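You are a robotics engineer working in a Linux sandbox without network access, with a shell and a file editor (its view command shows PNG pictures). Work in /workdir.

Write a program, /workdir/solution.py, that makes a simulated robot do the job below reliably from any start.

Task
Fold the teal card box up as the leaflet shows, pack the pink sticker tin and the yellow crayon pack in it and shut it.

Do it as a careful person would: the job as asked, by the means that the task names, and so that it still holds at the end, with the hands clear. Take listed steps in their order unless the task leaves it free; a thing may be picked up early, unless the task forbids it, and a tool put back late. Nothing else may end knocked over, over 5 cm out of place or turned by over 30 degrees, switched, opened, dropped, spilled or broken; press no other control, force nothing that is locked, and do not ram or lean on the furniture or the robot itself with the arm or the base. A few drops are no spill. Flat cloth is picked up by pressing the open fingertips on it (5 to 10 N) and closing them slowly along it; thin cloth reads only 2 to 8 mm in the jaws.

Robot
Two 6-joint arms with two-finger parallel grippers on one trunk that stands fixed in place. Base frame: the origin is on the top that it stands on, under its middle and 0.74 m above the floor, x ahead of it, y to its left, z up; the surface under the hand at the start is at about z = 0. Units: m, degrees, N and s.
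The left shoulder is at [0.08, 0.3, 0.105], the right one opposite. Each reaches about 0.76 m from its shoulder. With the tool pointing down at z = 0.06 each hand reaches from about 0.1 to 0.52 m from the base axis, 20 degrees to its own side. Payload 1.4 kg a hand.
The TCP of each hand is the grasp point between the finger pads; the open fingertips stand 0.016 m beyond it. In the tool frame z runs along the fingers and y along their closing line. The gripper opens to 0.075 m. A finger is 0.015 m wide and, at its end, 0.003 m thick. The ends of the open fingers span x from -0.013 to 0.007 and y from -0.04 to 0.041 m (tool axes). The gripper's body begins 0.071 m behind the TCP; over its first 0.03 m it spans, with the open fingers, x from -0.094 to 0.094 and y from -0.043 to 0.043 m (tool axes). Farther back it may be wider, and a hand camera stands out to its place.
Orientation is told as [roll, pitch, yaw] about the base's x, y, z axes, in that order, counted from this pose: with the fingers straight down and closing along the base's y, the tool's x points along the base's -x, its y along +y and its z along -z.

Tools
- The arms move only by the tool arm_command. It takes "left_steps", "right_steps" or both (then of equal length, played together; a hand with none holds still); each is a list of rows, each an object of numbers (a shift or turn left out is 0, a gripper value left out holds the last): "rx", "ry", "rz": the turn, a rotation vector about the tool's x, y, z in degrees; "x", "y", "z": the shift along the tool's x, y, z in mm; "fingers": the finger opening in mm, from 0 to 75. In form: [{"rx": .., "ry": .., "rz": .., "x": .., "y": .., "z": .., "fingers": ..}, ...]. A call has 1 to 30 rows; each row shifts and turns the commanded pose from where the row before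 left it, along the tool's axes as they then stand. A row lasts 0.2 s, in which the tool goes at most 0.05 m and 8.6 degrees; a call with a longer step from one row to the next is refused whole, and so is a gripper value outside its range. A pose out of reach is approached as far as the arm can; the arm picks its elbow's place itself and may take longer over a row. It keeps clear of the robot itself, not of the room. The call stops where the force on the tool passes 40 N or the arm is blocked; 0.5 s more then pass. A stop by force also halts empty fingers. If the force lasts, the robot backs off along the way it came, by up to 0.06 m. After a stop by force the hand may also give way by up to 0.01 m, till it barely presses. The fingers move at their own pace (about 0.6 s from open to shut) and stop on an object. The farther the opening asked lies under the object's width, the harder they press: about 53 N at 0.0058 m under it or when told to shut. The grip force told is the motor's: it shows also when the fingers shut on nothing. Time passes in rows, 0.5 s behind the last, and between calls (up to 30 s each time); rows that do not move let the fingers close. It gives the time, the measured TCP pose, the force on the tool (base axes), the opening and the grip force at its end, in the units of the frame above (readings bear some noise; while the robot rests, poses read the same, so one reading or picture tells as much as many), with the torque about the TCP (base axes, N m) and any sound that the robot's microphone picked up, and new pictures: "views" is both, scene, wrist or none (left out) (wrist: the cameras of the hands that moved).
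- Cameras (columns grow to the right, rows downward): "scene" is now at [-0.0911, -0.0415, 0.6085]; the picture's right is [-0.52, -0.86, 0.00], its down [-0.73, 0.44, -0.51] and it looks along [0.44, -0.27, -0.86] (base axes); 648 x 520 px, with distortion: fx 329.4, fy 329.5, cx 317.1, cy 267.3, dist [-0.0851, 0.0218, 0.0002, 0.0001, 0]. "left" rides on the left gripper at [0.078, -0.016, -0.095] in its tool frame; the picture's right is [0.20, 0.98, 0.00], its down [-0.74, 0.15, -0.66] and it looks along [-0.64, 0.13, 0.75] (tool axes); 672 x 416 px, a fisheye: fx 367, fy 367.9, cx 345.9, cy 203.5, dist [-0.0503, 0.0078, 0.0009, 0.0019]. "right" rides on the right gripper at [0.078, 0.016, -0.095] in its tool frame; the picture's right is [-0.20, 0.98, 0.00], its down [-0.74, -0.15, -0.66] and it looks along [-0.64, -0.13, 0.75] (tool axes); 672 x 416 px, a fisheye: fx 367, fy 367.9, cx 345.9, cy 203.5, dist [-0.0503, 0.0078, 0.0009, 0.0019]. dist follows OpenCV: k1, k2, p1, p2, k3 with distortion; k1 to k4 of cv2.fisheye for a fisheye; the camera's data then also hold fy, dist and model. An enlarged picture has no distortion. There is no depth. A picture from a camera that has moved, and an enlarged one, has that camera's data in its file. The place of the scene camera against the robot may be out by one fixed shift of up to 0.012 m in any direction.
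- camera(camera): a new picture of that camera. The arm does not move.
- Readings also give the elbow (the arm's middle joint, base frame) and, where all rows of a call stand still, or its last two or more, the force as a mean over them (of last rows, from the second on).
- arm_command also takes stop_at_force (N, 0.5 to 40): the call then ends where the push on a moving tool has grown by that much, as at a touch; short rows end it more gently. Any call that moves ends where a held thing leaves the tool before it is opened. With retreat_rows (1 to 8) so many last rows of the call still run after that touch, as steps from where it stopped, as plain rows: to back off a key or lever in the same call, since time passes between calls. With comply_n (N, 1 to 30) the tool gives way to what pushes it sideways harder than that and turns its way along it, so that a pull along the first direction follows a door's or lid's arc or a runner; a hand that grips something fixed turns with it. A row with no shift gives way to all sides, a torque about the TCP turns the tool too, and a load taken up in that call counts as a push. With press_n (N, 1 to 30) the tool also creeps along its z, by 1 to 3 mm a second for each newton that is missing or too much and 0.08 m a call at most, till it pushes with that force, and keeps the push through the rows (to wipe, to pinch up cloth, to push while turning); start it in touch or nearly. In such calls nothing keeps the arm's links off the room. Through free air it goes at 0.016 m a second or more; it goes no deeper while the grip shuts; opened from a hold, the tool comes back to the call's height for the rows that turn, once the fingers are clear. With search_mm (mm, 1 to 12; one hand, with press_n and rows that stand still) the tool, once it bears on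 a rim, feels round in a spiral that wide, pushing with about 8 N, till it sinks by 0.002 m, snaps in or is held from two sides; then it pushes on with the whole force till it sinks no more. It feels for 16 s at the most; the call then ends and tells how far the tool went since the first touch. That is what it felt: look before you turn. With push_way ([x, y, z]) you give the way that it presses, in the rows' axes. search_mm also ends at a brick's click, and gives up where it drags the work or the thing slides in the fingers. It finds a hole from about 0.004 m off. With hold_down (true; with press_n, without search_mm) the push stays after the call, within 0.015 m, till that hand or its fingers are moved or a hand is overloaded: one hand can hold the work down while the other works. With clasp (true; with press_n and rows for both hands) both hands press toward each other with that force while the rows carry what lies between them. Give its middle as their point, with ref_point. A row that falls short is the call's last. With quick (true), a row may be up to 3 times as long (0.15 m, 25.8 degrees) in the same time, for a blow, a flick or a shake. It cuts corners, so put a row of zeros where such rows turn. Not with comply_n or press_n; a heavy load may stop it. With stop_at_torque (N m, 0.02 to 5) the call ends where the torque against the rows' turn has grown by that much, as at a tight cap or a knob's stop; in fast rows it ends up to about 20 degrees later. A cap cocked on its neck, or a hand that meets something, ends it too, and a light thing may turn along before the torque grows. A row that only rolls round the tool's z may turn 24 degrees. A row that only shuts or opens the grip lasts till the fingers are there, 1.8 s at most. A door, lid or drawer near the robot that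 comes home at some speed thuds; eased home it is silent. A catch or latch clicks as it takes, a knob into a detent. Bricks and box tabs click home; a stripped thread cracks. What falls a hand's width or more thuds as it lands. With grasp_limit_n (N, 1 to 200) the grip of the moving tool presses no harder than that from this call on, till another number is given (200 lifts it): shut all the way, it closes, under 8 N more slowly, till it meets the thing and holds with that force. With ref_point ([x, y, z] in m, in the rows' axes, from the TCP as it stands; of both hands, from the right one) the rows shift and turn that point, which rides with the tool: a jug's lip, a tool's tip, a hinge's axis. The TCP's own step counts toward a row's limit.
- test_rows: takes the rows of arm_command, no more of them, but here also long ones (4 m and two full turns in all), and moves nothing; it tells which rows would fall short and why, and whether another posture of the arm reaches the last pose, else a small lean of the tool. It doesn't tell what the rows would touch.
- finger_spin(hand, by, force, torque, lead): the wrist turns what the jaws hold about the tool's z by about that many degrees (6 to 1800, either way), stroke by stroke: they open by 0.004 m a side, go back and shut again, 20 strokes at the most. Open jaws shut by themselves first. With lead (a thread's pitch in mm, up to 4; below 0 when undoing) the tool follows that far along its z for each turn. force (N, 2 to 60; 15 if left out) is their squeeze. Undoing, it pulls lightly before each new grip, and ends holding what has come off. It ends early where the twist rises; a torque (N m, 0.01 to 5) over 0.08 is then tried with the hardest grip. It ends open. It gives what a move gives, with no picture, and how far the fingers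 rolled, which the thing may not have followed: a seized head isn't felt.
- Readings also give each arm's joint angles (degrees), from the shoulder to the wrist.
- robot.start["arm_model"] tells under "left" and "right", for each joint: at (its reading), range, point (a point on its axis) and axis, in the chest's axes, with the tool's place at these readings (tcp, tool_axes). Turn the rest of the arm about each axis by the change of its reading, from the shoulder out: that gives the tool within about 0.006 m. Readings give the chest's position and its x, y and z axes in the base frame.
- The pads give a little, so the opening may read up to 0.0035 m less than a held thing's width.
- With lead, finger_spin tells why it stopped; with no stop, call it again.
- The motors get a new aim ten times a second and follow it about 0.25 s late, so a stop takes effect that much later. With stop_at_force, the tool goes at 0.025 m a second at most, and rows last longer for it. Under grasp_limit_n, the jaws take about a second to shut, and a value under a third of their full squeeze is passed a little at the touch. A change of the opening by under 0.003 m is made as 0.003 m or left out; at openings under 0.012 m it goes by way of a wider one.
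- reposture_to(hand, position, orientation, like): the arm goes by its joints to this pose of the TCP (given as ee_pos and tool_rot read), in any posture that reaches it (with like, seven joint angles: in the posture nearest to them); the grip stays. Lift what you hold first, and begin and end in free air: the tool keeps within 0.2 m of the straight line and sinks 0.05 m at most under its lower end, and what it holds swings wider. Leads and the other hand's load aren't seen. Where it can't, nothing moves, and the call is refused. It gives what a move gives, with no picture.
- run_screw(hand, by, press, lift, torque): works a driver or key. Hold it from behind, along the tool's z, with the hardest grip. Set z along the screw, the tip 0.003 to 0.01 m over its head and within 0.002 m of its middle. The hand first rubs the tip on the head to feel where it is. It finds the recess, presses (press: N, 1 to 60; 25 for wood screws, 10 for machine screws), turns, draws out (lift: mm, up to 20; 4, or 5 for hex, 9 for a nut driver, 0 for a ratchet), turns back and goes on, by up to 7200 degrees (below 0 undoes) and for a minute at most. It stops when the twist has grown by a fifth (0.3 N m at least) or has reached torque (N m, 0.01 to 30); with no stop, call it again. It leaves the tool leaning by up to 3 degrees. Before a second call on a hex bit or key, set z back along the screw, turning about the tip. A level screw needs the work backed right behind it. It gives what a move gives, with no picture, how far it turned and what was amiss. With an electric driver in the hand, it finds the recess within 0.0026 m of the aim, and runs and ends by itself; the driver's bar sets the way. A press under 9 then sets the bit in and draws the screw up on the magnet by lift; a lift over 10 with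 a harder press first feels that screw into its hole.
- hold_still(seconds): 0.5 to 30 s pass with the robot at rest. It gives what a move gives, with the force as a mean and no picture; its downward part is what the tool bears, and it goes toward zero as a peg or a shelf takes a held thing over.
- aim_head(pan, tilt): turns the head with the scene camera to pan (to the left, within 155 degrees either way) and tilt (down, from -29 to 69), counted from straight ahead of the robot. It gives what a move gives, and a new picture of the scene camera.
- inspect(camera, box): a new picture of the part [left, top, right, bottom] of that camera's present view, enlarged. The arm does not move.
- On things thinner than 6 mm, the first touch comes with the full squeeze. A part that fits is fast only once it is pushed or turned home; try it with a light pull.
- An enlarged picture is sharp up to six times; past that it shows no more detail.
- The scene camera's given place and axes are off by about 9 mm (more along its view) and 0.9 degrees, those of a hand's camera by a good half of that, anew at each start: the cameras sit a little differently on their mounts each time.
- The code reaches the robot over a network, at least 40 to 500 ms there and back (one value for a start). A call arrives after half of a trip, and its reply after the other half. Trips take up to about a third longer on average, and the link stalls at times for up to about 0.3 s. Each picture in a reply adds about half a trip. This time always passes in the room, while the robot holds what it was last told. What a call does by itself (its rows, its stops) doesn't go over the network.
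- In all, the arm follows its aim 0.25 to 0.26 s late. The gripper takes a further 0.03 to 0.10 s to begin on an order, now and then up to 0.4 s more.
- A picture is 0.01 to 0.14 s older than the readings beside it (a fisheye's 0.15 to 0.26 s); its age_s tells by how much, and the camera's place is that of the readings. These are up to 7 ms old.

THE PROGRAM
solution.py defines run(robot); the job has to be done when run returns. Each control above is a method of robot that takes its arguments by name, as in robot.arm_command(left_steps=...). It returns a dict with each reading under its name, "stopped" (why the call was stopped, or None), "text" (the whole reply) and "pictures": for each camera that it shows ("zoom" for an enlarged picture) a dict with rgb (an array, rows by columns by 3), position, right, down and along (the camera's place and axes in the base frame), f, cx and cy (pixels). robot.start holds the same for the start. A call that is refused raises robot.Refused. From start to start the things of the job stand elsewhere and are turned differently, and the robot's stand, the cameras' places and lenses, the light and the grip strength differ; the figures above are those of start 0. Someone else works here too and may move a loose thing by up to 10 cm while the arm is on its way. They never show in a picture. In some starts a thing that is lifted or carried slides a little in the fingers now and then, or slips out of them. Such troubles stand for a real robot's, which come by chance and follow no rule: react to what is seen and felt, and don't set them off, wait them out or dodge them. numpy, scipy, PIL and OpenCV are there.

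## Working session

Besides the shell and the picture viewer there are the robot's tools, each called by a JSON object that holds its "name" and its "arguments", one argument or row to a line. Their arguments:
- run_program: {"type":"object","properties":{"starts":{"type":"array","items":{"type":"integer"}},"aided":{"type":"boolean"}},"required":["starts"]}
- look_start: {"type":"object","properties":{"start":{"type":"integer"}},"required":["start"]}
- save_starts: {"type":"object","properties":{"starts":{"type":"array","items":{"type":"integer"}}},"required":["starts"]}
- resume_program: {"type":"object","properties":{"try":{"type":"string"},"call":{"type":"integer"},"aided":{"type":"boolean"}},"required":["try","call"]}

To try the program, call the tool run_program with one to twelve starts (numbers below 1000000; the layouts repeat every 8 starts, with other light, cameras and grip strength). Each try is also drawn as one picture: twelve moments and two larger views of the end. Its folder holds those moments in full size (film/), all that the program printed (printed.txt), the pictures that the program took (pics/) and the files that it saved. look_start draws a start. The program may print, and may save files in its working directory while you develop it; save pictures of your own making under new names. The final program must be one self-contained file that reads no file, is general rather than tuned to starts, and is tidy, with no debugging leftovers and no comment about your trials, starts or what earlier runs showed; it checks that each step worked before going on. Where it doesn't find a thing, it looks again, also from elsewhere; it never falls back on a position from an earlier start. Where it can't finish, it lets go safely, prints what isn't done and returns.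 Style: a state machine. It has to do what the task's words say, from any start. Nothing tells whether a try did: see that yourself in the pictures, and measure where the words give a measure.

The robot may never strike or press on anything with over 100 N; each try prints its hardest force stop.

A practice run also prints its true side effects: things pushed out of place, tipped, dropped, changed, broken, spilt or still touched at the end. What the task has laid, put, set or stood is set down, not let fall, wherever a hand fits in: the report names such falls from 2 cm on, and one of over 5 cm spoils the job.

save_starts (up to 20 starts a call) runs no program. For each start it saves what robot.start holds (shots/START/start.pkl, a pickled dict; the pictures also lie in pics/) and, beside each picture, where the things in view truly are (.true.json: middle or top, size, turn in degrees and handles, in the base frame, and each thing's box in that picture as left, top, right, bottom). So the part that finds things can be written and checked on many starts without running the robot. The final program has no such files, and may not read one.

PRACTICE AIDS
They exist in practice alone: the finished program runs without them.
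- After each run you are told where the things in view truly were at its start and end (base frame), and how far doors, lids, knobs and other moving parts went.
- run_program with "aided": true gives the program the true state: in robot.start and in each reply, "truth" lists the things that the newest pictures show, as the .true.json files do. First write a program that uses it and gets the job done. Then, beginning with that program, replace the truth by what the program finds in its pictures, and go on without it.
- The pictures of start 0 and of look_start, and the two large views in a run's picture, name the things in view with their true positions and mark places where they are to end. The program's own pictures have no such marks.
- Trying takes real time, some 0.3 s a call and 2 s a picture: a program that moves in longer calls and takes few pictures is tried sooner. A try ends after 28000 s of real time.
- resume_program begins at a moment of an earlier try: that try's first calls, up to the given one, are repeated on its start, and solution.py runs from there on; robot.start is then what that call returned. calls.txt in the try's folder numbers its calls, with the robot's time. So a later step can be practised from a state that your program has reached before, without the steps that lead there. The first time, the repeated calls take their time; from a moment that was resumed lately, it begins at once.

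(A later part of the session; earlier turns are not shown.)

```bash
cd /workdir; cat src/d_plan.py; cat dev/truth.py; cat dev/full.py; cat dev/m.sh
```

```text
# ---------------------------------------------------------------- choosing how to do a stroke

GOOD_ENOUGH, WORKABLE = 6.0, -12.0
FLIPS = (1, -1)
BEHIND_TIPS = [i for i in range(HAND_COUNT) if i >= FINGER_COUNT or i % len(FINGER_BALLS) > 1]
PARKINGS = np.array([[turn, *fold, 0, 0] for turn in range(-40, 91, 10) for fold in ((-10, 95, 80), (-35, 112, 82))], float)
ASIDE = 18
SLANTS = ((14, 0, 0), (0, 0, 1.5), (27, 0, 2.5), (14, 16, 2), (14, -16, 2))  # tilt, lean, cost


def parkings(hand):
    """Folded postures, turned from the middle to the arm's own side."""
    return PARKINGS * [1 if hand == "left" else -1, 1, 1, 1, 1, 1]


def idle_cover(room, hand):
    """The other arm, parked out of this one's way."""
    return room.covers(OTHER[hand], parkings(OTHER[hand])[ASIDE], 0)[0]


def worth(clearance):
    return np.interp(clearance, [-100, 0, 6, 20], [-500, -40, 8, 20])


def holds_at(spots, height=CARD, yaws=range(0, 360, 30), slants=SLANTS):
    """Ways to press shut fingertips on the spots (x, y, cost)."""
    return [(cost + extra, fingertip(shift(x, y, height) @ spin("z", yaw) @ spin("x", lean) @ spin("y", -tilt), 1))
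            for x, y, cost in spots for yaw in yaws for tilt, lean, extra in slants]


def grips_on(box, walls, places=(-40, 0, 40)):
    """Ways to take one of these standing walls between the pads, from above."""
    frames = box.changed(HOME).frames()
    return [(abs(x) * 0.04 + abs(tilt) * 0.15, fingertip(frames[wall] @ shift(x, 32, 0) @ spin("x", -90) @ spin("y", tilt), flip))
            for wall in walls for x in places for tilt in (-25, -12, 0, 12, 25) for flip in FLIPS]


class Hold:
    """A way for the second hand to help. gap: its opening; touched: panels it may meet; span: which of the
    working hand's key poses it is there for; moves: shifts of its pose that it goes through."""
    gap, touched, span, moves = 0.0, (), slice(None), np.array([HOME])

    def __init__(self, options):
        self.costs, self.poses = map(np.array, zip(*options))

    def weed(self, blocks, working):
        """Drop the options that are in the way of the box, and put those first that leave the working hand room."""
        holding = hand_balls(self.poses, self.gap, 0)
        clear = (Room(blocks, None).distance(holding) - BALL_RADII[:HAND_COUNT]).min(1)
        apart = np.linalg.norm(holding[:, FINGER_COUNT:, None] - working, axis=-1).min((1, 2))
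        order = np.argsort(self.costs - worth(clear) - 0.1 * np.minimum(apart, 130))
        kept = order[clear[order] > min(0, clear.max() - 3)]
        self.costs, self.poses = self.costs[kept], self.poses[kept]


class Press(Hold):
    """Hold the box with shut fingertips pressed on its flat parts."""

    def __init__(self, spots, force=18):
        super().__init__(holds_at(spots))
        self.force = force

    def take(self, job, arm, pose):
        arm.travel(shift(z=30) @ pose, job.room(), 0)
        if not self.touched:
            job.register(arm, needed=False)
        arm.move([shift(z=25) @ pose, shift(z=5) @ pose])
        arm.stay(7, press_n=self.force, hold_down=True)
        show(arm, "hold")
        if (arm.pose() - pose)[2, 3] < -11:
            raise Hitch("the holding hand has missed the box")

    def leave(self, arm):
        arm.rise(25, step=8)


class Clamp(Hold):
    """Hold the box by a side wall, upright, so that the front wall comes to a stop against it."""
    gap, touched = 30.0, ("right side", "left side")

    def __init__(self, box):
        super().__init__(grips_on(box.changed(folds=dict.fromkeys(self.touched, 92)), self.touched, (-45, -20, 0, 20, 45)))

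    def take(self, job, arm, pose):
        arm.travel(pose @ shift(z=-45), job.room(), 40)
        job.register(arm)
        arm.move([pose @ shift(z=-40), shift(z=2) @ pose])
        arm.stay(3, 0, grasp_limit_n=200)
        if arm.gap() > 8:
            raise Hitch("the side is not between the pads")
        arm.stay(5, press_n=12, hold_down=True)
        show(arm, "hold")

    def leave(self, arm):
        arm.stay(2, self.gap)
        arm.back_off(50)


class Seat(Hold):
    """Press on the top of the double front wall, which drives its tabs into their slots."""
    touched, span = ("front wall", "wall top", "inner wall"), slice(-2, None)

    def __init__(self):
        super().__init__(holds_at([(x, -76, abs(x) * 0.01) for x in (-75, -50, 50, 75)], 83, (60, 90, 120, 240, 270, 300)))

    def take(self, job, arm, pose):
        arm.travel(pose, job.around.including(job.hoped.blocks()), 0)
        arm.move([shift(z=-15) @ pose])

    @staticmethod
    def push(arm, force):
        arm.stay(11, press_n=force, hold_down=True)
        show(arm, "pressed")

    def leave(self, arm):
        arm.rise(30, step=8)


class Brace(Press):
    """Hold the box by pressing on the top of its front wall, leaning out of the lid's way."""
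    touched, span, force = Seat.touched, slice(5), 12

    def __init__(self):
        Hold.__init__(self, [(abs(x) * 0.04 + abs(tilt) * 0.1 + lean * 0.1 + abs(turn) * 0.05,
                              fingertip(shift(x, -77, 62) @ spin("x", lean) @ spin("y", tilt) @ spin("z", turn), flip))
                             for x in (-40, 0, 40) for lean in (10, 16, 22) for tilt in (-14, 0, 14) for turn in (-45, -22, 0, 22, 45)
                             for flip in FLIPS])


class Poke(Hold):
    """Reach for the box's front with one finger over the other; the lower one goes through these points."""
    gap, touched, span = 50.0, tuple(PANELS), slice(5, None)

    def __init__(self, points):
        super().__init__([(abs(lean - 50) * 0.1 + abs(aside) * 0.08 + abs(roll) * 0.08,
                           fingertip(shift(*points[0]) @ spin("z", aside) @ spin("x", lean) @ spin("z", roll), flip, self.gap / 2))
                          for lean in (36, 47, 58, 69) for aside in (-36, -18, 0, 18, 36) for roll in (-30, 0, 30) for flip in FLIPS
                          if aside * roll <= 0])
        self.moves = np.array([shift(*point - points[0]) for point in points])

    def leave(self, arm):
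        arm.back_off(30)


class Stroke:
    """Work on the box by one hand, while the other may help. Poses are in the box's frame.

    ways: (cost, key poses, settings); gap: the fingers' opening; touched: panels that the working hand may meet;
    holds: what the other hand does, in turn; folds: the creases' angles at the stroke's far end; swept: for each
    key pose, the moving panels that only the fingertips may meet.
    """
    name = "lid"

    def __init__(self, box, ways, gap, touched, holds=(), folds=None, swept=()):
        self.box, self.gap, self.touched, self.holds, self.folds = box, gap, touched, holds, folds
        self.swept = [Room(blocks, None) for blocks in swept]
        clear = self.clear_of_swept(hand_balls(np.array([way[1] for way in ways]), gap, 0), BEHIND_TIPS)
        ways = sorted(((cost + max(6 - room, 0), *way) for (cost, *way), room in zip(ways, clear) if room > -4), key=lambda way: way[0])
        self.costs, self.poses = np.array([way[0] for way in ways]), np.array([way[1] for way in ways])
        self.settings = [way[2] for way in ways]
        for hold in holds:
            working = hand_balls(self.poses[:2], gap, 0)[:, :, FINGER_COUNT:-3].mean(0).reshape(-1, 3)
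            hold.weed(self.in_the_way(hold, box.changed(HOME)), working)

    def vary(self, failures):
        """Shuffle the preferences, so that a stroke that has failed is done in another way."""
        for choice in (self, *self.holds):
            choice.costs = choice.costs + CHANCE.uniform(0, 4 * min(failures, 3), len(choice.costs))

    def clear_of_swept(self, centres, chosen):
        """Least distance of the chosen balls from the moving panels; centres: by way, key pose and ball."""
        return np.min([np.full(len(centres), np.inf)] + [(room.distance(centres[:, i, chosen]) - BALL_RADII[chosen]).min(1)
                                                         for i, room in enumerate(self.swept)], 0)

    def in_the_way(self, hold, box):
        return (box.blocks(hold.touched) + box.changed(folds=self.folds).blocks(set(PANELS) - set(self.touched) | set(hold.touched))
                + [(box.place @ frame, half) for room in self.swept[hold.span] for frame, half in room.blocks])

    def key_poses(self, place):
        return place @ self.poses

    @staticmethod
    def ranked(room, hand, poses, costs, gap, most):
        """Clearances, costs, indices and joint angles of the reachable ones among the pose lists, the best first."""
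        joints = joints_for(hand, poses)
        chosen = np.flatnonzero(room.joint_room(hand, joints).min(1) > 0.5)[:most]
        if not len(chosen):
            return [], [], [], []
        clear = room.clearance(hand, joints[chosen].reshape(-1, 6), gap, True).reshape(len(chosen), -1).min(1)
        costs = costs[chosen] + room.reluctance(hand, joints[chosen])
        order = np.argsort(costs - worth(clear))
        return clear[order], costs[order], chosen[order], joints[chosen[order]]

    def best(self, place, around, least=-np.inf):
        """(score, working hand, its way's index, the other hand's poses) with the box at that place; no hand if none beats least."""
        box, best = self.box.changed(place), (least, None, None, None)
        for hand in HANDS:
            idle = None if self.holds else idle_cover(around, hand)
            helps, room = None, around.including(box.blocks(self.touched), idle)
            for clear, cost, index, joints in list(zip(*self.ranked(room, hand, self.key_poses(place), self.costs, self.gap, 100)))[:24]:
                poses = []
                if worth(clear) - cost <= best[0]:
                    break
                if helps is None:
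                    helps = [self.helps(hold, OTHER[hand], box, around) for hold in self.holds]
                if None in helps:
                    break
                working = room.covers(hand, joints, self.gap).astype(np.float32)
                clear = min(clear, self.clear_of_swept(carry(inverse(place), working[None, :, 0]), IS_LINK)[0])
                for hold, (clears, costs, chosen, covers) in zip(self.holds, helps):
                    clears, costs = np.minimum(clears, clear), cost + costs
                    for cover in working[hold.span][::-1]:
                        hopeful = worth(clears) - costs > best[0]
                        if hopeful.any():
                            clears[hopeful] = np.minimum(clears[hopeful], arms_apart(covers[hopeful], cover))
                    pick = (worth(clears) - costs).argmax()
                    clear, cost, poses = clears[pick], costs[pick], poses + [place @ hold.poses[chosen[pick]]]
                if worth(clear) - cost > best[0]:
                    best = (worth(clear) - cost, hand, index, poses)
        return best

    def helps(self, hold, hand, box, around):
        """Clearances, costs, indices and covers of the hold's options that this hand can reach, or None."""
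        room = around.including(self.in_the_way(hold, box))
        clear, costs, chosen, joints = self.ranked(room, hand, box.place @ hold.moves @ hold.poses[:, None], hold.costs, hold.gap, 130)
        return (clear, costs, chosen, room.covers(hand, joints[:, 0], hold.gap).astype(np.float32)) if len(chosen) else None

np.set_printoptions(precision=1,suppress=True,linewidth=170)
import pickle, time, traceback
OFF={'left':np.array([1.52,0.82,0.05,2.93,0.81,1.5]),'right':np.array([0.27,0.7,-0.1,0.26,-1.92,-1.97])}
TXT=open('out.txt','w'); T0=time.time(); LIMIT=[62]
def P(*a): print(*a,file=TXT,flush=True)
GAUGE=[np.eye(4)]; TRUTH={}; LAST={}; SNAPS=[]; LOOKS=[]
FRESH=set()
def note(r):
    if r.get('pictures'): FRESH.clear(); FRESH.update(t['name'] for t in r.get('truth') or [])
    for t in r.get('truth') or []: TRUTH[t['name']]=t
    for k,v in r.items():
        if 'sound' in k or 'hear' in k or 'micro' in k: P('SOUND',k,v)
_ask=Rig.ask
def ask(s,c,**k):
    r=_ask(s,c,**k); note(r)
    if r.get('stopped') and 'left the tool' not in r['stopped'] or any('out of reach' in k for k in r):
        P('STOPPED call',s.calls+1,[r[a] for h in HANDS if h+'_steps' in k or 'other arm' in str(r.get('text')) for a in (h+'_joint angles',h+'_ft_force')],[f.name+':%d'%f.lineno for f in traceback.extract_stack() if f.filename.endswith('solution.py') and f.name not in('play','move','ask','ask2','stay')][-2:])
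    if r.get('pictures'):
        pics={c:p|dict(rgb=cv2.imencode('.png',p['rgb'],[cv2.IMWRITE_PNG_COMPRESSION,1])[1]) for c,p in r['pictures'].items()}
        with open('snaps2.pkl','ab') as f: pickle.dump((pics,{a:v for a,v in s.reply.items() if a not in('pictures','truth','text','arm_model')}|dict(call=s.calls+1),dict(TRUTH)),f)
    if time.time()-T0>LIMIT[0]*60: LIMIT[0]=1e9; raise Stuck('dev time limit')
    return r
Rig.ask=ask
def true_box():
    t=TRUTH['teal card box']; x,y=np.array(t['centre'][:2])*1000; yaw=t['yaw']
    for n in('lid','back wall'):
        u=TRUTH.get('teal card box '+n)
        if u and 'axis' in u and abs(TRUTH.get('teal card box back wall',{}).get('now',0))<3:
            d=np.array(u['centre'][:2])*1000-[x,y]; y2=math.degrees(math.atan2(-d[0],d[1]))
            if abs(y2-yaw)<0.8: yaw=y2; break
    return Box(planar(x,y,yaw),{n:TRUTH['teal card box '+n]['now'] for n in PANELS if 'teal card box '+n in TRUTH})
def true_things():
    t=TRUTH.get('card box leaflet',dict(centre=[0.515,-0.027,0.133],yaw=-98)); L=planar(t['centre'][0]*1000,t['centre'][1]*1000,t['yaw'])
    out=[(L@shift(0,-96,0)@spin('x',-22)@shift(0,60,143),np.array([210,60,143.]))]
    for n in('pink sticker tin','yellow crayon pack'):
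        if n in TRUTH:
            t=TRUTH[n]; out.append((shift(*np.array(t['centre'])*1000)@spin('z',t['yaw']),np.array(t['size'])*500))
    return out
def show(arm,tag='',frame=None):
    if 'teal card box' not in TRUTH or QUIET[0]: return
    h=arm.hand; r=arm.rig.reply; b=TRUTH['teal card box']; F=inverse(GAUGE[0]@true_box().place if frame is None else frame); N=arm.pose(); A=arm.aim()
    P('  ',tag,h[0],'tip',carry(F@N,[0,0,TIP]),'lag',F[:3,:3]@(carry(N,[0,0,TIP])-carry(A,[0,0,TIP])),'F',F[:3,:3]@r[h+'_ft_force'],'gap %.1f'%arm.gap(),'box',*[int(1000*c) for c in b['centre'][:2]],'%.0f'%b['yaw'],b['tilt'],
        ' '.join('%s=%.0f'%(''.join(w[0] for w in n[14:].split()),t['now']) for n,t in TRUTH.items() if 'now' in t and abs(t['now'])>1.5 and (tag=='SET' or abs(t['now']-LAST.get(n,0))>1.5)))
    if tag=='SET': LAST.update({n:t['now'] for n,t in TRUTH.items() if 'now' in t})
def zoom(rig,pt,w=70):
    c=rig.ask('camera',camera='scene')['pictures']['scene']; d=np.array(pt)/1000-c['position']
    a,e=(d@c['right'])/(d@c['along']),(d@c['down'])/(d@c['along']); k=c['dist']; r2=a*a+e*e; q=1+k[0]*r2+k[1]*r2*r2
    u=np.clip(c['cx']+c['f']*a*q,w,648-w); v=np.clip(c['cy']+c['f']*e*q,w*.8,520-w*.8)
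    rig.ask('inspect',camera='scene',box=[int(u-w),int(v-w*.8),int(u+w),int(v+w*.8)])
def compare(box,tag=''):
    if 'teal card box' not in TRUTH: return
    t=true_box(); GAUGE[0]=box.place@inverse(t.place); ab=lambda n:''.join(w[0] for w in n.split())
    P('  ',tag,'at',unplanar(t.place).round(0),'err',unplanar(box.place)-unplanar(t.place),' '.join('%s%+.0f'%(ab(n),box.folds[n]-t.folds[n]) for n in CREASES if 'teal card box '+n in FRESH and abs(box.folds[n]-t.folds[n])>2.5),'|',
      ' '.join('%s=%.0f'%(ab(n),t.folds[n]) for n in CREASES if abs(t.folds[n]-LAST.get('teal card box '+n,0))>2.5),'| STATE',CALLS[0],'%dm'%((time.time()-T0)/60))
    LAST.update({n:t['now'] for n,t in TRUTH.items() if 'now' in t})
_ask2=Rig.ask
def ask2(s,c,**k):
    r=_ask2(s,c,**k); s.calls+=1; CALLS[0]=s.calls; return r
Rig.ask=ask2; Rig.calls=0
STATE=None; CALLS=[0]; QUIET=[0]
def state(b,tag=''):
    d=dict(head=b.eyes.head_error,mounts=b.eyes.mounts,offsets=b.eyes.offsets,box=(b.box.place,b.box.folds),leaflet=b.leaflet,table=b.table,items=b.items,packed=b.packed,loose=b.loose,calls=b.rig.calls)
    pickle.dump(d,open('state_%d.pkl'%b.rig.calls,'wb'))
    t=TRUTH.get('card box leaflet')
    if t:
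        now=np.r_[np.array(t['centre'][:2])*1000,t['yaw']]
        if np.abs(now-LAST.setdefault('leaflet',now)).max()>1.5: P('LEAFLET MOVED',now-LAST['leaflet']); LAST['leaflet']=now
_look=Bench.look
def look(b,*a,**k): _look(b,*a,**k); state(b)
Bench.look=look
_gr=Job.get_ready
def get_ready(b):
    r=_gr(b); P(*b.eyes.debug); t=TRUTH.get('card box leaflet'); P('leaflet',unplanar(b.leaflet),t and (t['centre'],t['yaw']),'table',unplanar(b.table))
    compare(b.box,'ready'); state(b); return r
Job.get_ready=get_ready
def begin(robot):
    rig=Rig(robot); b=Job(rig); note(robot.start)
    if STATE:
        import base64; d=pickle.loads(base64.b64decode(STATE)); e=b.eyes; e.head_error,e.mounts,e.offsets=d['head'],d['mounts'],d['offsets']; e.forget()
        b.box=Box(*d['box']); b.leaflet,b.table,b.items=d['leaflet'],d['table'] if 'table' in d else planar(310,-60,1),d['items']; e.leaflet=b.leaflet; b.loose=d.get('loose',CREASES); b.packed=d.get('packed',{}); rig.calls=d.get('calls',100); e.scene(); compare(b.box)
    return b
def run(robot):
    try: main(begin(robot))
    except Exception: P(traceback.format_exc())
    P('END cpu %.0f s'%time.process_time())
    pickle.dump([(c,[(g.place,g.folds) for g in gs],m,l,p) for c,gs,m,l,p in LOOKS],open('looks.pkl','wb'))
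SLOW=[0,None]
_play=Arm.play
def play(s,poses,gaps=None,**k):
    n=SLOW[0]
    if not n or len(poses)<=n or 'press_n' in k or SLOW[1]: return _play(s,poses,gaps,**k)
    for i in range(0,len(poses),n):
        _play(s,poses[i:i+n],gaps if np.ndim(gaps)==0 else gaps[i:i+n],**k); show(s,'  .%d'%i)
Arm.play=play
_travel=Arm.travel
def travel(s,*a,**k):
    SLOW[1]='travel'
    try: _travel(s,*a,**k)
    finally: SLOW[1]=None
Arm.travel=travel
def fine(b,tag):
    r=b.rig.reply
    P(tag,' '.join('%s=%.1f'%(''.join(w[0] for w in n[14:].split()),t['now']) for n,t in TRUTH.items() if 'now' in t and abs(t['now'])>1.5),'FL',r['left_ft_force'],'FR',r['right_ft_force'],'gap %.1f %.1f'%(r['left_finger_gap']*1e3,r['right_finger_gap']*1e3),[l for l in r['text'].split('\n') if 'ound' in l or 'click' in l])

def main(b): b.run(b.get_ready)
#!/bin/bash
cd /workdir; cat src/a_geom.py src/b_rig.py src/c_sight.py src/d_plan.py src/e_strokes.py src/f_job.py dev/truth.py "$@" > solution.py; python3 -m py_compile solution.py
```

```bash
cd /workdir; sed -n 262,284p src/f_job.py; cat src/b_rig.py
```

```text
    def mover(self, start, goal):
        """The stroke that takes the box straight from one place to another, if that can be done."""
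        if not self.is_free(start, goal):
            return None
        box = self.box.changed(start)
        stroke = Carry(box, goal) if box.standing() else Drag(box, goal)
        return stroke if stroke.best(start, self.around, 0.0)[1] else None

    def better_place(self, strokes, folds):
        """A stroke that moves the box to or toward a place where these strokes, which make these folds, go better; or None."""
        def score(place, least):
            result = np.inf
            for stroke in strokes:
                result = min(result, stroke.best(place, self.around, least)[0])
                if result <= least:
                    break
            return result

        def cramp(places):
            room = np.min([self.room_for_box(places, box) for box in (self.box, self.box.changed(folds=folds))], (0, 2))
            return np.interp(room, [-50, 3, BOX_ROOM], [110, 7, 0])

        @functools.cache


# ---------------------------------------------------------------- driving the arms

class Hitch(Exception):
    """A step did not go as planned."""


class NoWay(Hitch):
    """An arm can't get where it should."""


class Stuck(Exception):
    """The job can't be finished."""


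ROW_KEYS = ("rx", "ry", "rz", "x", "y", "z")


class Arm:
    """One arm. Poses are true ones: the offsets found for its joints stand between them and the readings."""

    def __init__(self, rig, hand):
        self.rig, self.hand = rig, hand
        self.offsets = rig.offsets[hand]
        self.command = self.reading()
        self.command_known, self.engaged, self.loaded = False, False, False

    def other(self):
        return self.rig.arms[OTHER[self.hand]]

    def reading(self):
        reply = self.rig.reply
        pose = shift(*np.array(reply[self.hand + "_ee_pos"]) * 1000)
        pose[:3, :3] = Rotation.from_euler("xyz", reply[self.hand + "_tool_rot"], degrees=True).as_matrix() @ DOWN[:3, :3]
        return pose

    def joints(self):
        return joints_for(self.hand, self.reading()) + self.offsets

    def pose(self):
        return pose_at(self.hand, self.joints())

    def aim(self):
        return pose_at(self.hand, joints_for(self.hand, self.command) + self.offsets)

    def gap(self):
        return self.rig.reply[self.hand + "_finger_gap"] * 1000

    def cover(self, room):
        return room.covers(self.hand, self.joints(), self.gap())[0]

    def force(self):
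        return np.array(self.rig.reply[self.hand + "_ft_force"])

    def torque(self):
        return np.array(self.rig.reply[self.hand + "_ft_torque"])

    def play(self, poses, gaps=None, push=-UP, **options):
        """Go through the poses, a row for each. Card that slides out from between the fingers is no reason to stop."""
        gaps, self.engaged = [gaps] * len(poses) if np.ndim(gaps) == 0 else gaps, True
        joints = joints_for(self.hand, np.array(poses)) - self.offsets
        if joint_room(joints).min() < -25 or np.abs(np.diff([joints_for(self.hand, self.command), *joints], axis=0)).max() > 45:
            raise Hitch(f"the {self.hand} arm can't reach that far")
        ahead = list(zip(pose_at(self.hand, np.array([within_range(self.hand, row) for row in joints])), gaps))
        while ahead:
            steps, last = [], self.command
            for pose, gap in ahead:
                steps += [(step, gap) for step in between(last, pose, 48, 8.4)]
                last = pose
            rows = [dict(zip(ROW_KEYS, map(float, untwist(inverse(start) @ step))))
                    | ({} if gap is None else {"fingers": float(np.clip(gap, 0, WIDE))})
                    for start, (step, gap) in zip([self.command] + [step for step, _ in steps], steps[:30])]
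            if "press_n" in options:
                options["push_way"] = [float(v) for v in push @ self.command[:3, :3]]
            reply = self.rig.ask("arm_command", **{self.hand + "_steps": rows}, **options)
            trouble = reply["stopped"] or next((value for key, value in reply.items() if "out of reach" in key), None)
            if trouble:
                self.command, self.command_known = self.reading(), False
                slid = re.search(r"row (\d+).*left the tool", trouble)
                if not slid:
                    self.rig.barred += [(self.hand, self.joints())] * ("force" not in trouble)
                    raise Hitch(f"{self.hand} arm: {trouble}")
                P(trouble)
                ahead = steps[int(slid[1]):]
                continue
            self.command, ahead = steps[len(rows) - 1][0].copy(), steps[len(rows):]
            if "press_n" in options:
                self.command[:3, 3] += push * ((self.reading() - self.command)[:3, 3] @ push)
                self.command_known = False
        return self.rig.reply

    def move(self, poses, gap=None, step=20.0, turn=5.0, **options):
        """Go through the poses along straight lines."""
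        starts = [self.aim(), *poses]
        self.play([pose for a, b in zip(starts, poses) for pose in between(a, b, step, turn)], gap, **options)

    def stay(self, rows, gap=None, **options):
        return self.play([self.aim()] * rows, gap, **options)

    def rise(self, height, step=12.0):
        self.move([shift(z=height) @ self.aim()], step=step)

    def back_off(self, distance):
        """Draw the fingers out along themselves."""
        self.move([self.aim() @ shift(z=-distance)], step=15)

    def resync(self):
        """Pressing moves the commanded pose by an untold amount; in free air, set it anew."""
        if self.command_known:
            return
        pose = self.reading()
        turn = Rotation.from_matrix(pose[:3, :3] @ DOWN[:3, :3]).as_euler("xyz", degrees=True)
        try:
            self.rig.ask("reposture_to", hand=self.hand, position=[float(v) for v in pose[:3, 3] / 1000],
                         orientation=[float(v) for v in turn], like=self.rig.reply[self.hand + "_joint angles"])
            self.command, self.command_known = pose, True
        except Hitch as hitch:
            P(hitch)
            self.command[2, 3] = pose[2, 3]

    def travel(self, goal, room, gap=None, wary=()):
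        """Go to a pose or to joint angles by a way that is clear, if possible also of the blocks that it is wary of."""
        self.resync()
        goal = joints_for(self.hand, goal) if goal.ndim == 2 else goal
        goal = within_range(self.hand, goal - self.offsets) + self.offsets
        start = joints_for(self.hand, self.aim())
        if np.abs(goal - start).max() < 1.5 and gap is None:
            return
        cover, width = self.other().cover(room), max(self.gap(), gap or 0)
        wary = [block for block, clear in zip(wary, Room(list(wary), room.offsets).clearances(self.hand, start[None], width)[0]) if clear > 0]
        ways = (find_way(room.including(blocks, cover), self.hand, start, goal, width, want) for blocks, want in ((wary, 14), ([], 9), ([], 3)))
        if room.including([], cover).clearance(self.hand, goal[None], width)[0] < -12 or not (way := next(filter(None, ways), None)):
            if gap is not None and gap < self.gap() - 10:
                self.stay(3, gap)
                return self.travel(pose_at(self.hand, goal), room, None, wary)
            P("   no way", self.hand, room.including([], cover).clearances(self.hand, np.array([start, goal]), width).min(0))
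            self.rig.barred.append((self.hand, goal))
            raise NoWay(f"no clear way for the {self.hand} arm")
        self.play(pose_at(self.hand, np.vstack([joint_line(a, b, 5.0)[1:] for a, b in zip(way, way[1:])])), gap)
        self.engaged = False


class Rig:
    """The robot, its newest readings and its two arms."""

    def __init__(self, robot):
        self.robot, self.reply, self.clicks, self.barred = robot, robot.start, 0, []
        self.offsets = {hand: np.zeros(6) for hand in HANDS}
        self.arms = {hand: Arm(self, hand) for hand in HANDS}

    def ask(self, control, **arguments):
        try:
            reply = getattr(self.robot, control)(**arguments)
        except self.robot.Refused as refusal:
            raise Hitch(f"{control} refused: {refusal}") from refusal
        if "left_ee_pos" in reply:
            self.reply = reply
        self.clicks += str(reply.get("heard")).count("click")
        return reply
```

```bash
cd /workdir; sed -n 1,330p src/e_strokes.py
```

```text
# ---------------------------------------------------------------- the strokes

def sprung(angle):
    """Where a crease comes to rest after it was bent this far."""
    return 0.58 * (angle - 15.5)


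def grip_wall(job, arm, pose, gap):
    arm.travel(pose @ shift(z=-45), job.room(), gap)
    job.register(arm)
    arm.move([pose @ shift(z=-40), pose])
    arm.stay(3, 0, grasp_limit_n=20)
    show(arm, "gripped")
    if arm.gap() > 8:
        raise Hitch("the wall is not between the pads")


class LiftEdge(Stroke):
    """Pinch a flat panel between its edge and a fingertip pressed just behind its crease, and roll it up a little."""
    BEHIND, DIP, ROLL, PUSH = 4.5, -3.0, 36.0, 22

    def __init__(self, box, name, places):
        self.name, self.crease, self.gap = name, box.changed(HOME).crease(name), EDGE[name] + 16
        super().__init__(box, [(abs(x - np.mean(places)) * 0.04 + abs(tilt) * 0.4,
                                [self.pose(x, tilt, flip, lean) for lean in (self.DIP, self.ROLL)], (x, tilt, flip))
                               for x in places for tilt in (0, -10, 10) for flip in FLIPS], self.gap, family(name))

    def pose(self, x, tilt, flip, lean):
        return fingertip(self.crease @ shift(x, -self.BEHIND, CARD / 2) @ spin("x", lean) @ spin("y", tilt), flip, self.gap / 2)

    def level(self, arm, axis):
        """Lean the pressed hand until its load has just passed to the finger on the card, the other still by the table."""
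        def lean(angle):
            pivot = shift(*carry(arm.aim(), [0, 0, TIP]))
            arm.play([pivot @ twist(np.r_[axis * angle, 0, 0, 0]) @ inverse(pivot) @ arm.aim()] * 3, press_n=self.PUSH)

        def on_card():
            return arm.torque() @ axis < -0.25

        for step, wanted in (-1.5, False), (1.0, True):
            for _ in range(9):
                if on_card() == wanted:
                    break
                lean(step)

    def do(self, job, arm, settings, holds):
        landing, pivot = job.box.place @ self.pose(*settings, self.DIP), job.box.place @ self.crease
        arm.travel(shift(z=35) @ landing, job.room(), self.gap)
        job.register(arm)
        arm.move([shift(z=20) @ landing, shift(z=5) @ landing])
        arm.stay(7, press_n=self.PUSH)
        self.level(arm, pivot[:3, 0])
        arm.stay(4, 0, press_n=self.PUSH, grasp_limit_n=14)
        show(arm, "pinch", job.box.place @ self.crease)
        pivot[:3, 3] = carry(arm.aim(), [0, -settings[2] * arm.gap() / 2, TIP])
        arm.play([pivot @ shift(0, -(angle / 12) ** 2) @ spin("x", angle) @ inverse(pivot) @ arm.aim() for angle in np.arange(4, self.ROLL + 1, 4)],
                 EDGE[self.name] - 8, press_n=self.PUSH, grasp_limit_n=18)
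        show(arm, "roll", job.box.place @ self.crease)
        arm.play([shift(z=height) @ arm.aim() for height in (7, 13, 17, 19)], [None, *[self.gap] * 3], grasp_limit_n=200)
        arm.rise(25)


root_of = [None]  # P(
class FoldOver(Stroke):
    """Hook a pad under a panel's raised edge and lay the panel over, farther than it is to stay, since it springs back.

    shape: for the panel and those that rise with it, the creases' angles at a few stations of the stroke.
    """

    def __init__(self, box, name, places, shape, force, spots, touched=()):
        self.name, self.home, self.depth, self.force = name, box.changed(HOME), EDGE[name], force
        self.root = self.home.changed(folds=dict.fromkeys(shape, 0)).frames()[name]
        stations = np.array([[box.folds[panel], *angles] for panel, angles in shape.items()])
        self.angles = np.linspace(stations[:, 0].sum(), stations[:, -1].sum(), 21)
        folds = [{panel: np.interp(angle, stations.sum(0), row) for panel, row in zip(shape, stations)} for angle in self.angles]
        self.frames = [inverse(self.root) @ self.home.changed(folds=fold).frames()[name] for fold in folds]
        self.under = min(13.0, carry(self.frames[0], [0, self.depth, 0])[2])
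        ways = [(abs(x - np.mean(places)) * 0.03 + abs(tilt) * 0.2 + (30 + lean) * 0.45,
                 [self.pose(x, lean, tilt, flip, i) for i in range(0, 21, 5)], (x, lean, tilt, flip))
                for x in places for lean in (-30, -22, -15) for tilt in (-25, -12, 0, 12, 25) for flip in FLIPS]
        super().__init__(box, ways, 36.0, (*shape, *touched), [Press(spots)], folds[15])

    def pad(self, x, lean, i, bite=0.0):
        """Where the outer fingertip is aimed at the stroke's i-th step.

        The edge sticks to the pad, so the hand has to take it over the top of its arc: it aims a little high, and in by bite.
        """
        angle = self.angles[i]
        aim = bite * np.array([0, -np.interp(angle, [90, 130], [1, 0]), np.interp(angle + -lean, [40, 70, 100, 120], [0, 0.4, 0.4, 0])])
        if angle < 90 + lean:
            return carry(self.frames[i], [x, self.depth, -CARD / 2]) + carry(spin("x", lean), aim - self.under * UP)
        return carry(self.frames[i], [x, self.depth - 13, -CARD / 2]) + carry(spin("x", lean), aim)

    def pose(self, x, lean, tilt, flip, i, bite=0.0):
        lean = np.interp(self.angles[i], [85, 155], [lean, min(lean / 2, -8)])
        return fingertip(self.root @ shift(*self.pad(x, lean, i, bite)) @ spin("x", lean) @ spin("y", tilt), flip, -18.0)

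    def lay(self, arm, path, outward):
        """The wrist gives way to the crease's push; from the top of the arc on, the hand aims ahead by as much as it trails."""
        trail = 0.0
        for low, high in ((0, 95), (95, 115), (115, 135), (135, 180)) if self.force else ((0, 180),):
            leads = [max(trail * np.interp(angle, [135, 170], [1, 0.5]) - np.interp(angle, [90, 130], [8, 0]), 0) for angle in self.angles]
            arm.move([shift(*-lead * outward) @ pose for angle, lead, pose in zip(self.angles, leads, path) if low < angle <= high])
            trail = min((carry(arm.pose(), [0, 0, TIP]) - carry(arm.aim(), [0, 0, TIP])) @ outward, 30)
            show(arm, "over %d" % high, root_of[0])

    def do(self, job, arm, settings, holds):
        place, root = job.box.place, job.box.place @ self.root
        root_of[0] = root  # P(
        start, down = place @ self.pose(*settings, 0, -4), -(root @ spin("x", settings[1]))[:3, 2]
        arm.travel(shift(z=20) @ shift(*-15 * down) @ start, job.room(), self.gap)
        self.holds[0].take(job, arm.other(), holds[0])
        job.register(arm)
        arm.move([shift(*-back * down) @ start for back in (20, 7)])
        arm.stay(6, press_n=3, push=down)
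        show(arm, "landed", root)
        sunk = np.clip((arm.pose() - start)[:3, 3] @ down, -9, 9) - np.clip(-arm.force() @ down / 2.2 - 1, 0, 2.5)
        P("   error", round((arm.pose() - start)[:3, 3] @ down, 1), round(sunk, 1))
        place = shift(*sunk * down) @ place
        arm.move([place @ self.pose(*settings, 0, bite) for bite in (-4, 0, 4, 8, 8)])
        show(arm, "hooked", root)
        self.lay(arm, [place @ self.pose(*settings, i, 8) for i in range(21)], root[:3, 1])
        if self.force:
            arm.stay(10, press_n=self.force)
            show(arm, "press", root)
        arm.move([place @ self.pose(*settings, i) for i in range(20, 0, -1) if self.angles[i] > 50])
        arm.rise(35)


class Straighten(Stroke):
    """Take a wall that leans out between the pads, and stand it upright."""

    def __init__(self, box, name, places, angle):
        self.name = name
        grips = zip(grips_on(box, [name], places), grips_on(box.changed(folds={name: angle}), [name], places))
        super().__init__(box, [(cost, [start @ shift(z=-40), start, end], (start, end)) for (cost, start), (_, end) in grips], 36.0, (name,))

    def do(self, job, arm, settings, holds):
        start, end = job.box.place @ np.array(settings)
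        grip_wall(job, arm, start, self.gap)
        arm.move([end], turn=4)
        show(arm, "upright")
        arm.stay(2, self.gap, grasp_limit_n=200)
        arm.back_off(45)


class RollInnerWall(Stroke):
    """Lead the inner wall over the ears with one finger while the other backs the front wall, and squeeze it home.

    The front wall is kept short of upright: past that it would lever the ears in under the inner wall. A firm squeeze keeps
    the tabs from sliding into their slots, so the fingers ease under the other hand's push.
    """
    name = "inner wall"
    # The three creases' angles, the inner fingertip's distance from the last of them, and the hand's lean.
    FREE = ((58, 2, 14, 32, 20), (76, 3, 15, 41, 20), (91, 8, 18, 46, 20), (92, 18, 25, 46, 20), (93, 30, 33, 46, 20),
            (93, 40, 44, 47, 20), (92, 45, 53, 48, 18))
    BACKED = ((90, 50, 62, 49, 14), (90, 54, 70, 49, 9), (90, 58, 80, 48, 4), (90, 64, 88, 46, 0))

    def __init__(self, box):
        self.home = box.changed(HOME)
        bent = box.folds["wall top"] + box.folds["inner wall"] > 80
        self.stations = (self.from_outside() if bent else self.from_above()) + [self.station(*station, True) for station in self.BACKED]
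        keys = np.linspace(0, len(self.stations) - 1, 5).astype(int)
        paths = {way: self.path(*way) for way in itertools.product((-45, -20, 0, 20, 45), (-24, -12, 0, 12, 24), FLIPS)}
        ways = [(abs(way[0]) * 0.05 + abs(way[1]) * 0.2, [path[i][0] for i in keys] + [path[-1][0] @ shift(z=-45)], way) for way, path in paths.items()]
        super().__init__(box, ways, 50.0, (*FRONT, "left front ear", "right front ear"), [Clamp(box), Seat()],
                         dict(zip(FRONT, (90, 40, 40))))

    def station(self, wall, top, inner, reach, lean, backed):
        """The inner fingertip's place, the hand's lean and its opening."""
        frames = self.home.changed(folds=dict(zip(FRONT, (wall, top, inner)))).frames()
        tip = carry(frames["inner wall"], [0, reach, -CARD / 2])
        tip[1] -= np.interp(wall + top + inner, [120, 190], [3, 0])
        gap = (carry(inverse(frames["front wall"]), tip)[2] + CARD / 2) / (spin("x", lean)[:3, 1] @ frames["front wall"][:3, 2])
        return tip, lean, gap if backed else WIDE

    def from_above(self):
        """The inner finger draws the front wall up by the inner wall."""
        top, inner = (self.home.folds[name] for name in FRONT[1:])
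        return [(carry(self.home.frames()["inner wall"], [0, 34, -42]), 20, 40)] + [
            self.station(wall, max(least_top, top), max(least_inner, inner), reach, lean, False)
            for wall, least_top, least_inner, reach, lean in self.FREE]

    def from_outside(self):
        """An inner wall that is bent already would only fold under that finger, so the outer one pushes the front wall up."""
        def behind(wall, off, lean):
            edge = carry(self.home.changed(folds={"front wall": wall}).frames()["front wall"], [0, EDGE["front wall"], -CARD / 2])
            return edge + carry(spin("x", lean), [0, WIDE - off, -12]), lean, WIDE

        wall, top, inner = (self.home.folds[name] for name in FRONT)
        return [behind(wall, 12, 24), behind(max(wall, 70), -3, 24), behind(92, 1, 28), self.station(91, top, inner - 12, 52, 26, True),
                self.station(91, max(top, 42), max(inner, 58), 49, 18, True)]

    def path(self, x, tilt, flip):
        """The hand's poses and openings."""
        return [(fingertip(shift(x, *tip[1:]) @ spin("x", lean) @ spin("y", tilt), flip, -gap / 2), gap) for tip, lean, gap in self.stations]

    def do(self, job, arm, settings, holds):
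        path, clicks = [(job.box.place @ pose, gap) for pose, gap in self.path(*settings)], job.rig.clicks
        arm.travel(shift(z=35) @ path[0][0], job.room(), path[0][1])
        self.holds[0].take(job, arm.other(), holds[0])
        job.register(arm)
        arm.move([shift(z=30) @ path[0][0], path[0][0]])
        poses, gaps = [], []
        for (a, gap_a), (b, gap_b) in zip(path, path[1:]):
            steps = between(a, b, 6, 4)
            poses += steps
            gaps += list(np.linspace(gap_a, gap_b, len(steps) + 1)[1:])
        arm.play(poses, gaps)
        show(arm, "down")
        arm.play([shift(*job.box.place[:3, 1] * (5 - path[-1][1] / 2)) @ arm.aim()] * 6, 0, grasp_limit_n=40)
        show(arm, "squeezed")
        clamp, seat, other = *self.holds, arm.other()
        clamp.leave(other)
        seat.take(job, other, holds[1])
        seat.push(other, 20)
        if arm.gap() > 12:
            raise Hitch("the inner wall has not gone down")
        for gap in 9.0, 8.6, 9.4, 8.8, 8.2, 9.2:
            if job.rig.clicks < clicks + 2:
                self.seat_tabs(arm, gap, lambda: job.rig.clicks < clicks + 2)
        arm.stay(2, 30, grasp_limit_n=200)
        if job.rig.clicks == clicks + 1:
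            seat.push(other, 30)
        if job.rig.clicks > clicks:
            job.box = job.hoped
        arm.back_off(50)

    @staticmethod
    def seat_tabs(arm, gap, is_loose):
        """Guide the tabs over their slots with pads that barely touch, and drive them down, at last with both hands."""
        other = arm.other()
        Seat.push(other, 5)
        arm.stay(3, 14, grasp_limit_n=200)
        arm.stay(3, gap)
        show(arm, "gap %.1f" % arm.rig.reply[arm.hand + "_gripper_force"])
        Seat.push(other, 30)
        if is_loose():
            other.rise(-np.clip((35 - other.force()[2]) / 2.4, 0, 2.5), step=1.3)
            show(other, "sunk")
            arm.rise(-5, step=2.5)
            show(arm, "sunk")
            arm.rise(5)


class TurnEar(Stroke):
    """Sweep an ear round with one finger while the other passes outside its side wall, and pinch the two together.

    An ear that has not come in yet is first turned between the pads, since a push would only tip its wall over.
    """
    RADIUS, ROUND, TURN = 37.0, 150.0, 100.0

    def __init__(self, box, name, pinch, spots):
        self.name, self.pinch, self.home, turned = name, pinch, box.changed(HOME), box.folds[name] > 40
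        self.crease = box.changed(HOME, {PANELS[name][0]: 87}).crease(name)
        self.up, self.first = np.sign(self.crease[2, 0]), (box.folds[name] if turned else sprung(self.TURN)) - 28
        sweeps = {way: [self.station(*way, self.first)[0] @ shift(z=-30)] + [self.station(*way, angle)[0] for angle in np.linspace(self.first, self.ROUND, 4)]
                  for way in itertools.product((-24, -12, 0, 12, 24), FLIPS)}
        turns = {None: []} if turned else {way: [self.held(*way, angle) for angle in (box.folds[name], 30, 65, self.TURN)]
                                           for way in itertools.product((-12, 0, 12, 24), FLIPS)}
        ways = [(abs(sweep[0]) * 0.15 + (abs(turn[0] - 6) * 0.12 if turn else 0), turns[turn] + sweeps[sweep], (turn, sweep))
                for turn in turns for sweep in sweeps]
        super().__init__(box, ways, 30.0, (name, PANELS[name][0]), [Press(spots, 14)], {name: 90})

    def held(self, tilt, flip, angle):
        """The hand's pose with the ear between its pads. One that is bent back stands askew between the open fingers."""
        wall = PANELS[self.name][0]
        side = np.interp(angle - self.home.folds[self.name], [0, 40], [self.home.folds[wall], 86])
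        frame = self.home.changed(folds={self.name: angle, wall: side}).frames()[self.name]
        return fingertip(frame @ shift(6 * self.up, 42, 0) @ spin("x", max(-angle, 0)) @ spin("y", 90 * self.up) @ spin("z", 90) @ spin("y", tilt), flip)

    def station(self, tilt, flip, angle, gap=None):
        """The hand's pose and opening with the ear at that angle."""
        along, inward = carry(spin("x", angle), [0, self.RADIUS, 0])[1:]
        inner = inward - np.interp(angle, [0, 90, 150], [9.5, 4, -1.5])
        inner, outer = (inner, min(inner, np.interp(angle, [120, 150], [-20, -8]))) if gap is None else (gap - CARD / 2, -CARD / 2)
        middle = shift(7 * self.up, along + 8 * math.sin(math.radians(angle)), (inner + outer) / 2)
        return fingertip(self.crease @ middle @ spin("y", 90 * self.up) @ spin("z", 90) @ spin("y", tilt), flip), inner - outer

    def do(self, job, arm, settings, holds):
        turn, sweep = settings
        stations = [self.station(*sweep, angle) for angle in np.arange(self.ROUND, self.first - 8, -8)[::-1]]
        stations += [self.station(*sweep, angle, gap) for angle, gap in ((156, 22), (162, self.pinch), (162, self.pinch))]
        poses, gaps = [job.box.place @ pose for pose, _ in stations], [gap for _, gap in stations]
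        if turn:
            self.turn_in(job, arm, turn, holds[0])
        arm.travel(poses[0] @ shift(z=-40), job.room(), gaps[0])
        if not turn:
            self.holds[0].take(job, arm.other(), holds[0])
        arm.move([poses[0]])
        arm.play(poses, gaps, grasp_limit_n=30)
        arm.stay(2)
        show(arm, "round")
        arm.play(poses[-3:-16:-1], gaps[-3:-16:-1], grasp_limit_n=200)
        show(arm, "back")
        arm.back_off(40)

    def turn_in(self, job, arm, way, hold):
        def held(*angles):
            return [job.box.place @ self.held(*way, angle) for angle in angles]

        start, first = held(self.home.folds[self.name])[0], max(self.home.folds[self.name], 0)
        arm.travel(start @ shift(z=-40), job.room(), 40)
        self.holds[0].take(job, arm.other(), hold)
        job.register(arm)
        arm.move([start @ shift(z=-35), start, start, *held(first)])
        arm.stay(3, 0, grasp_limit_n=200)
        if arm.gap() > 8:
            raise Hitch("the ear is not between the pads")
        arm.play(held(*np.arange(first, self.TURN, 7), self.TURN, self.TURN))
        show(arm, "turned")
        arm.play(held(*np.linspace(self.TURN, sprung(self.TURN), 8)))
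        arm.stay(2, 24)
        show(arm, "loosed")
        arm.back_off(40)
        job.box = job.box.changed(folds={self.name: sprung(self.TURN)})


def lid_stages(box, far, bend):
    """The box as its lid turns that far in all; bend: the lid's own crease at the time when the back wall stands."""
    wall, lid = (box.folds[name] for name in HINGES)
    totals = np.linspace(wall + lid, far, 21)
    walls = np.interp(totals, [wall + lid, 90 + max(bend, lid + 3)], [wall, 90])
    return [box.changed(HOME, dict(zip(HINGES, (wall, total - wall)))) for total, wall in zip(totals, walls)]


def only(box, names):
    return box.blocks(set(PANELS) - set(names))
```

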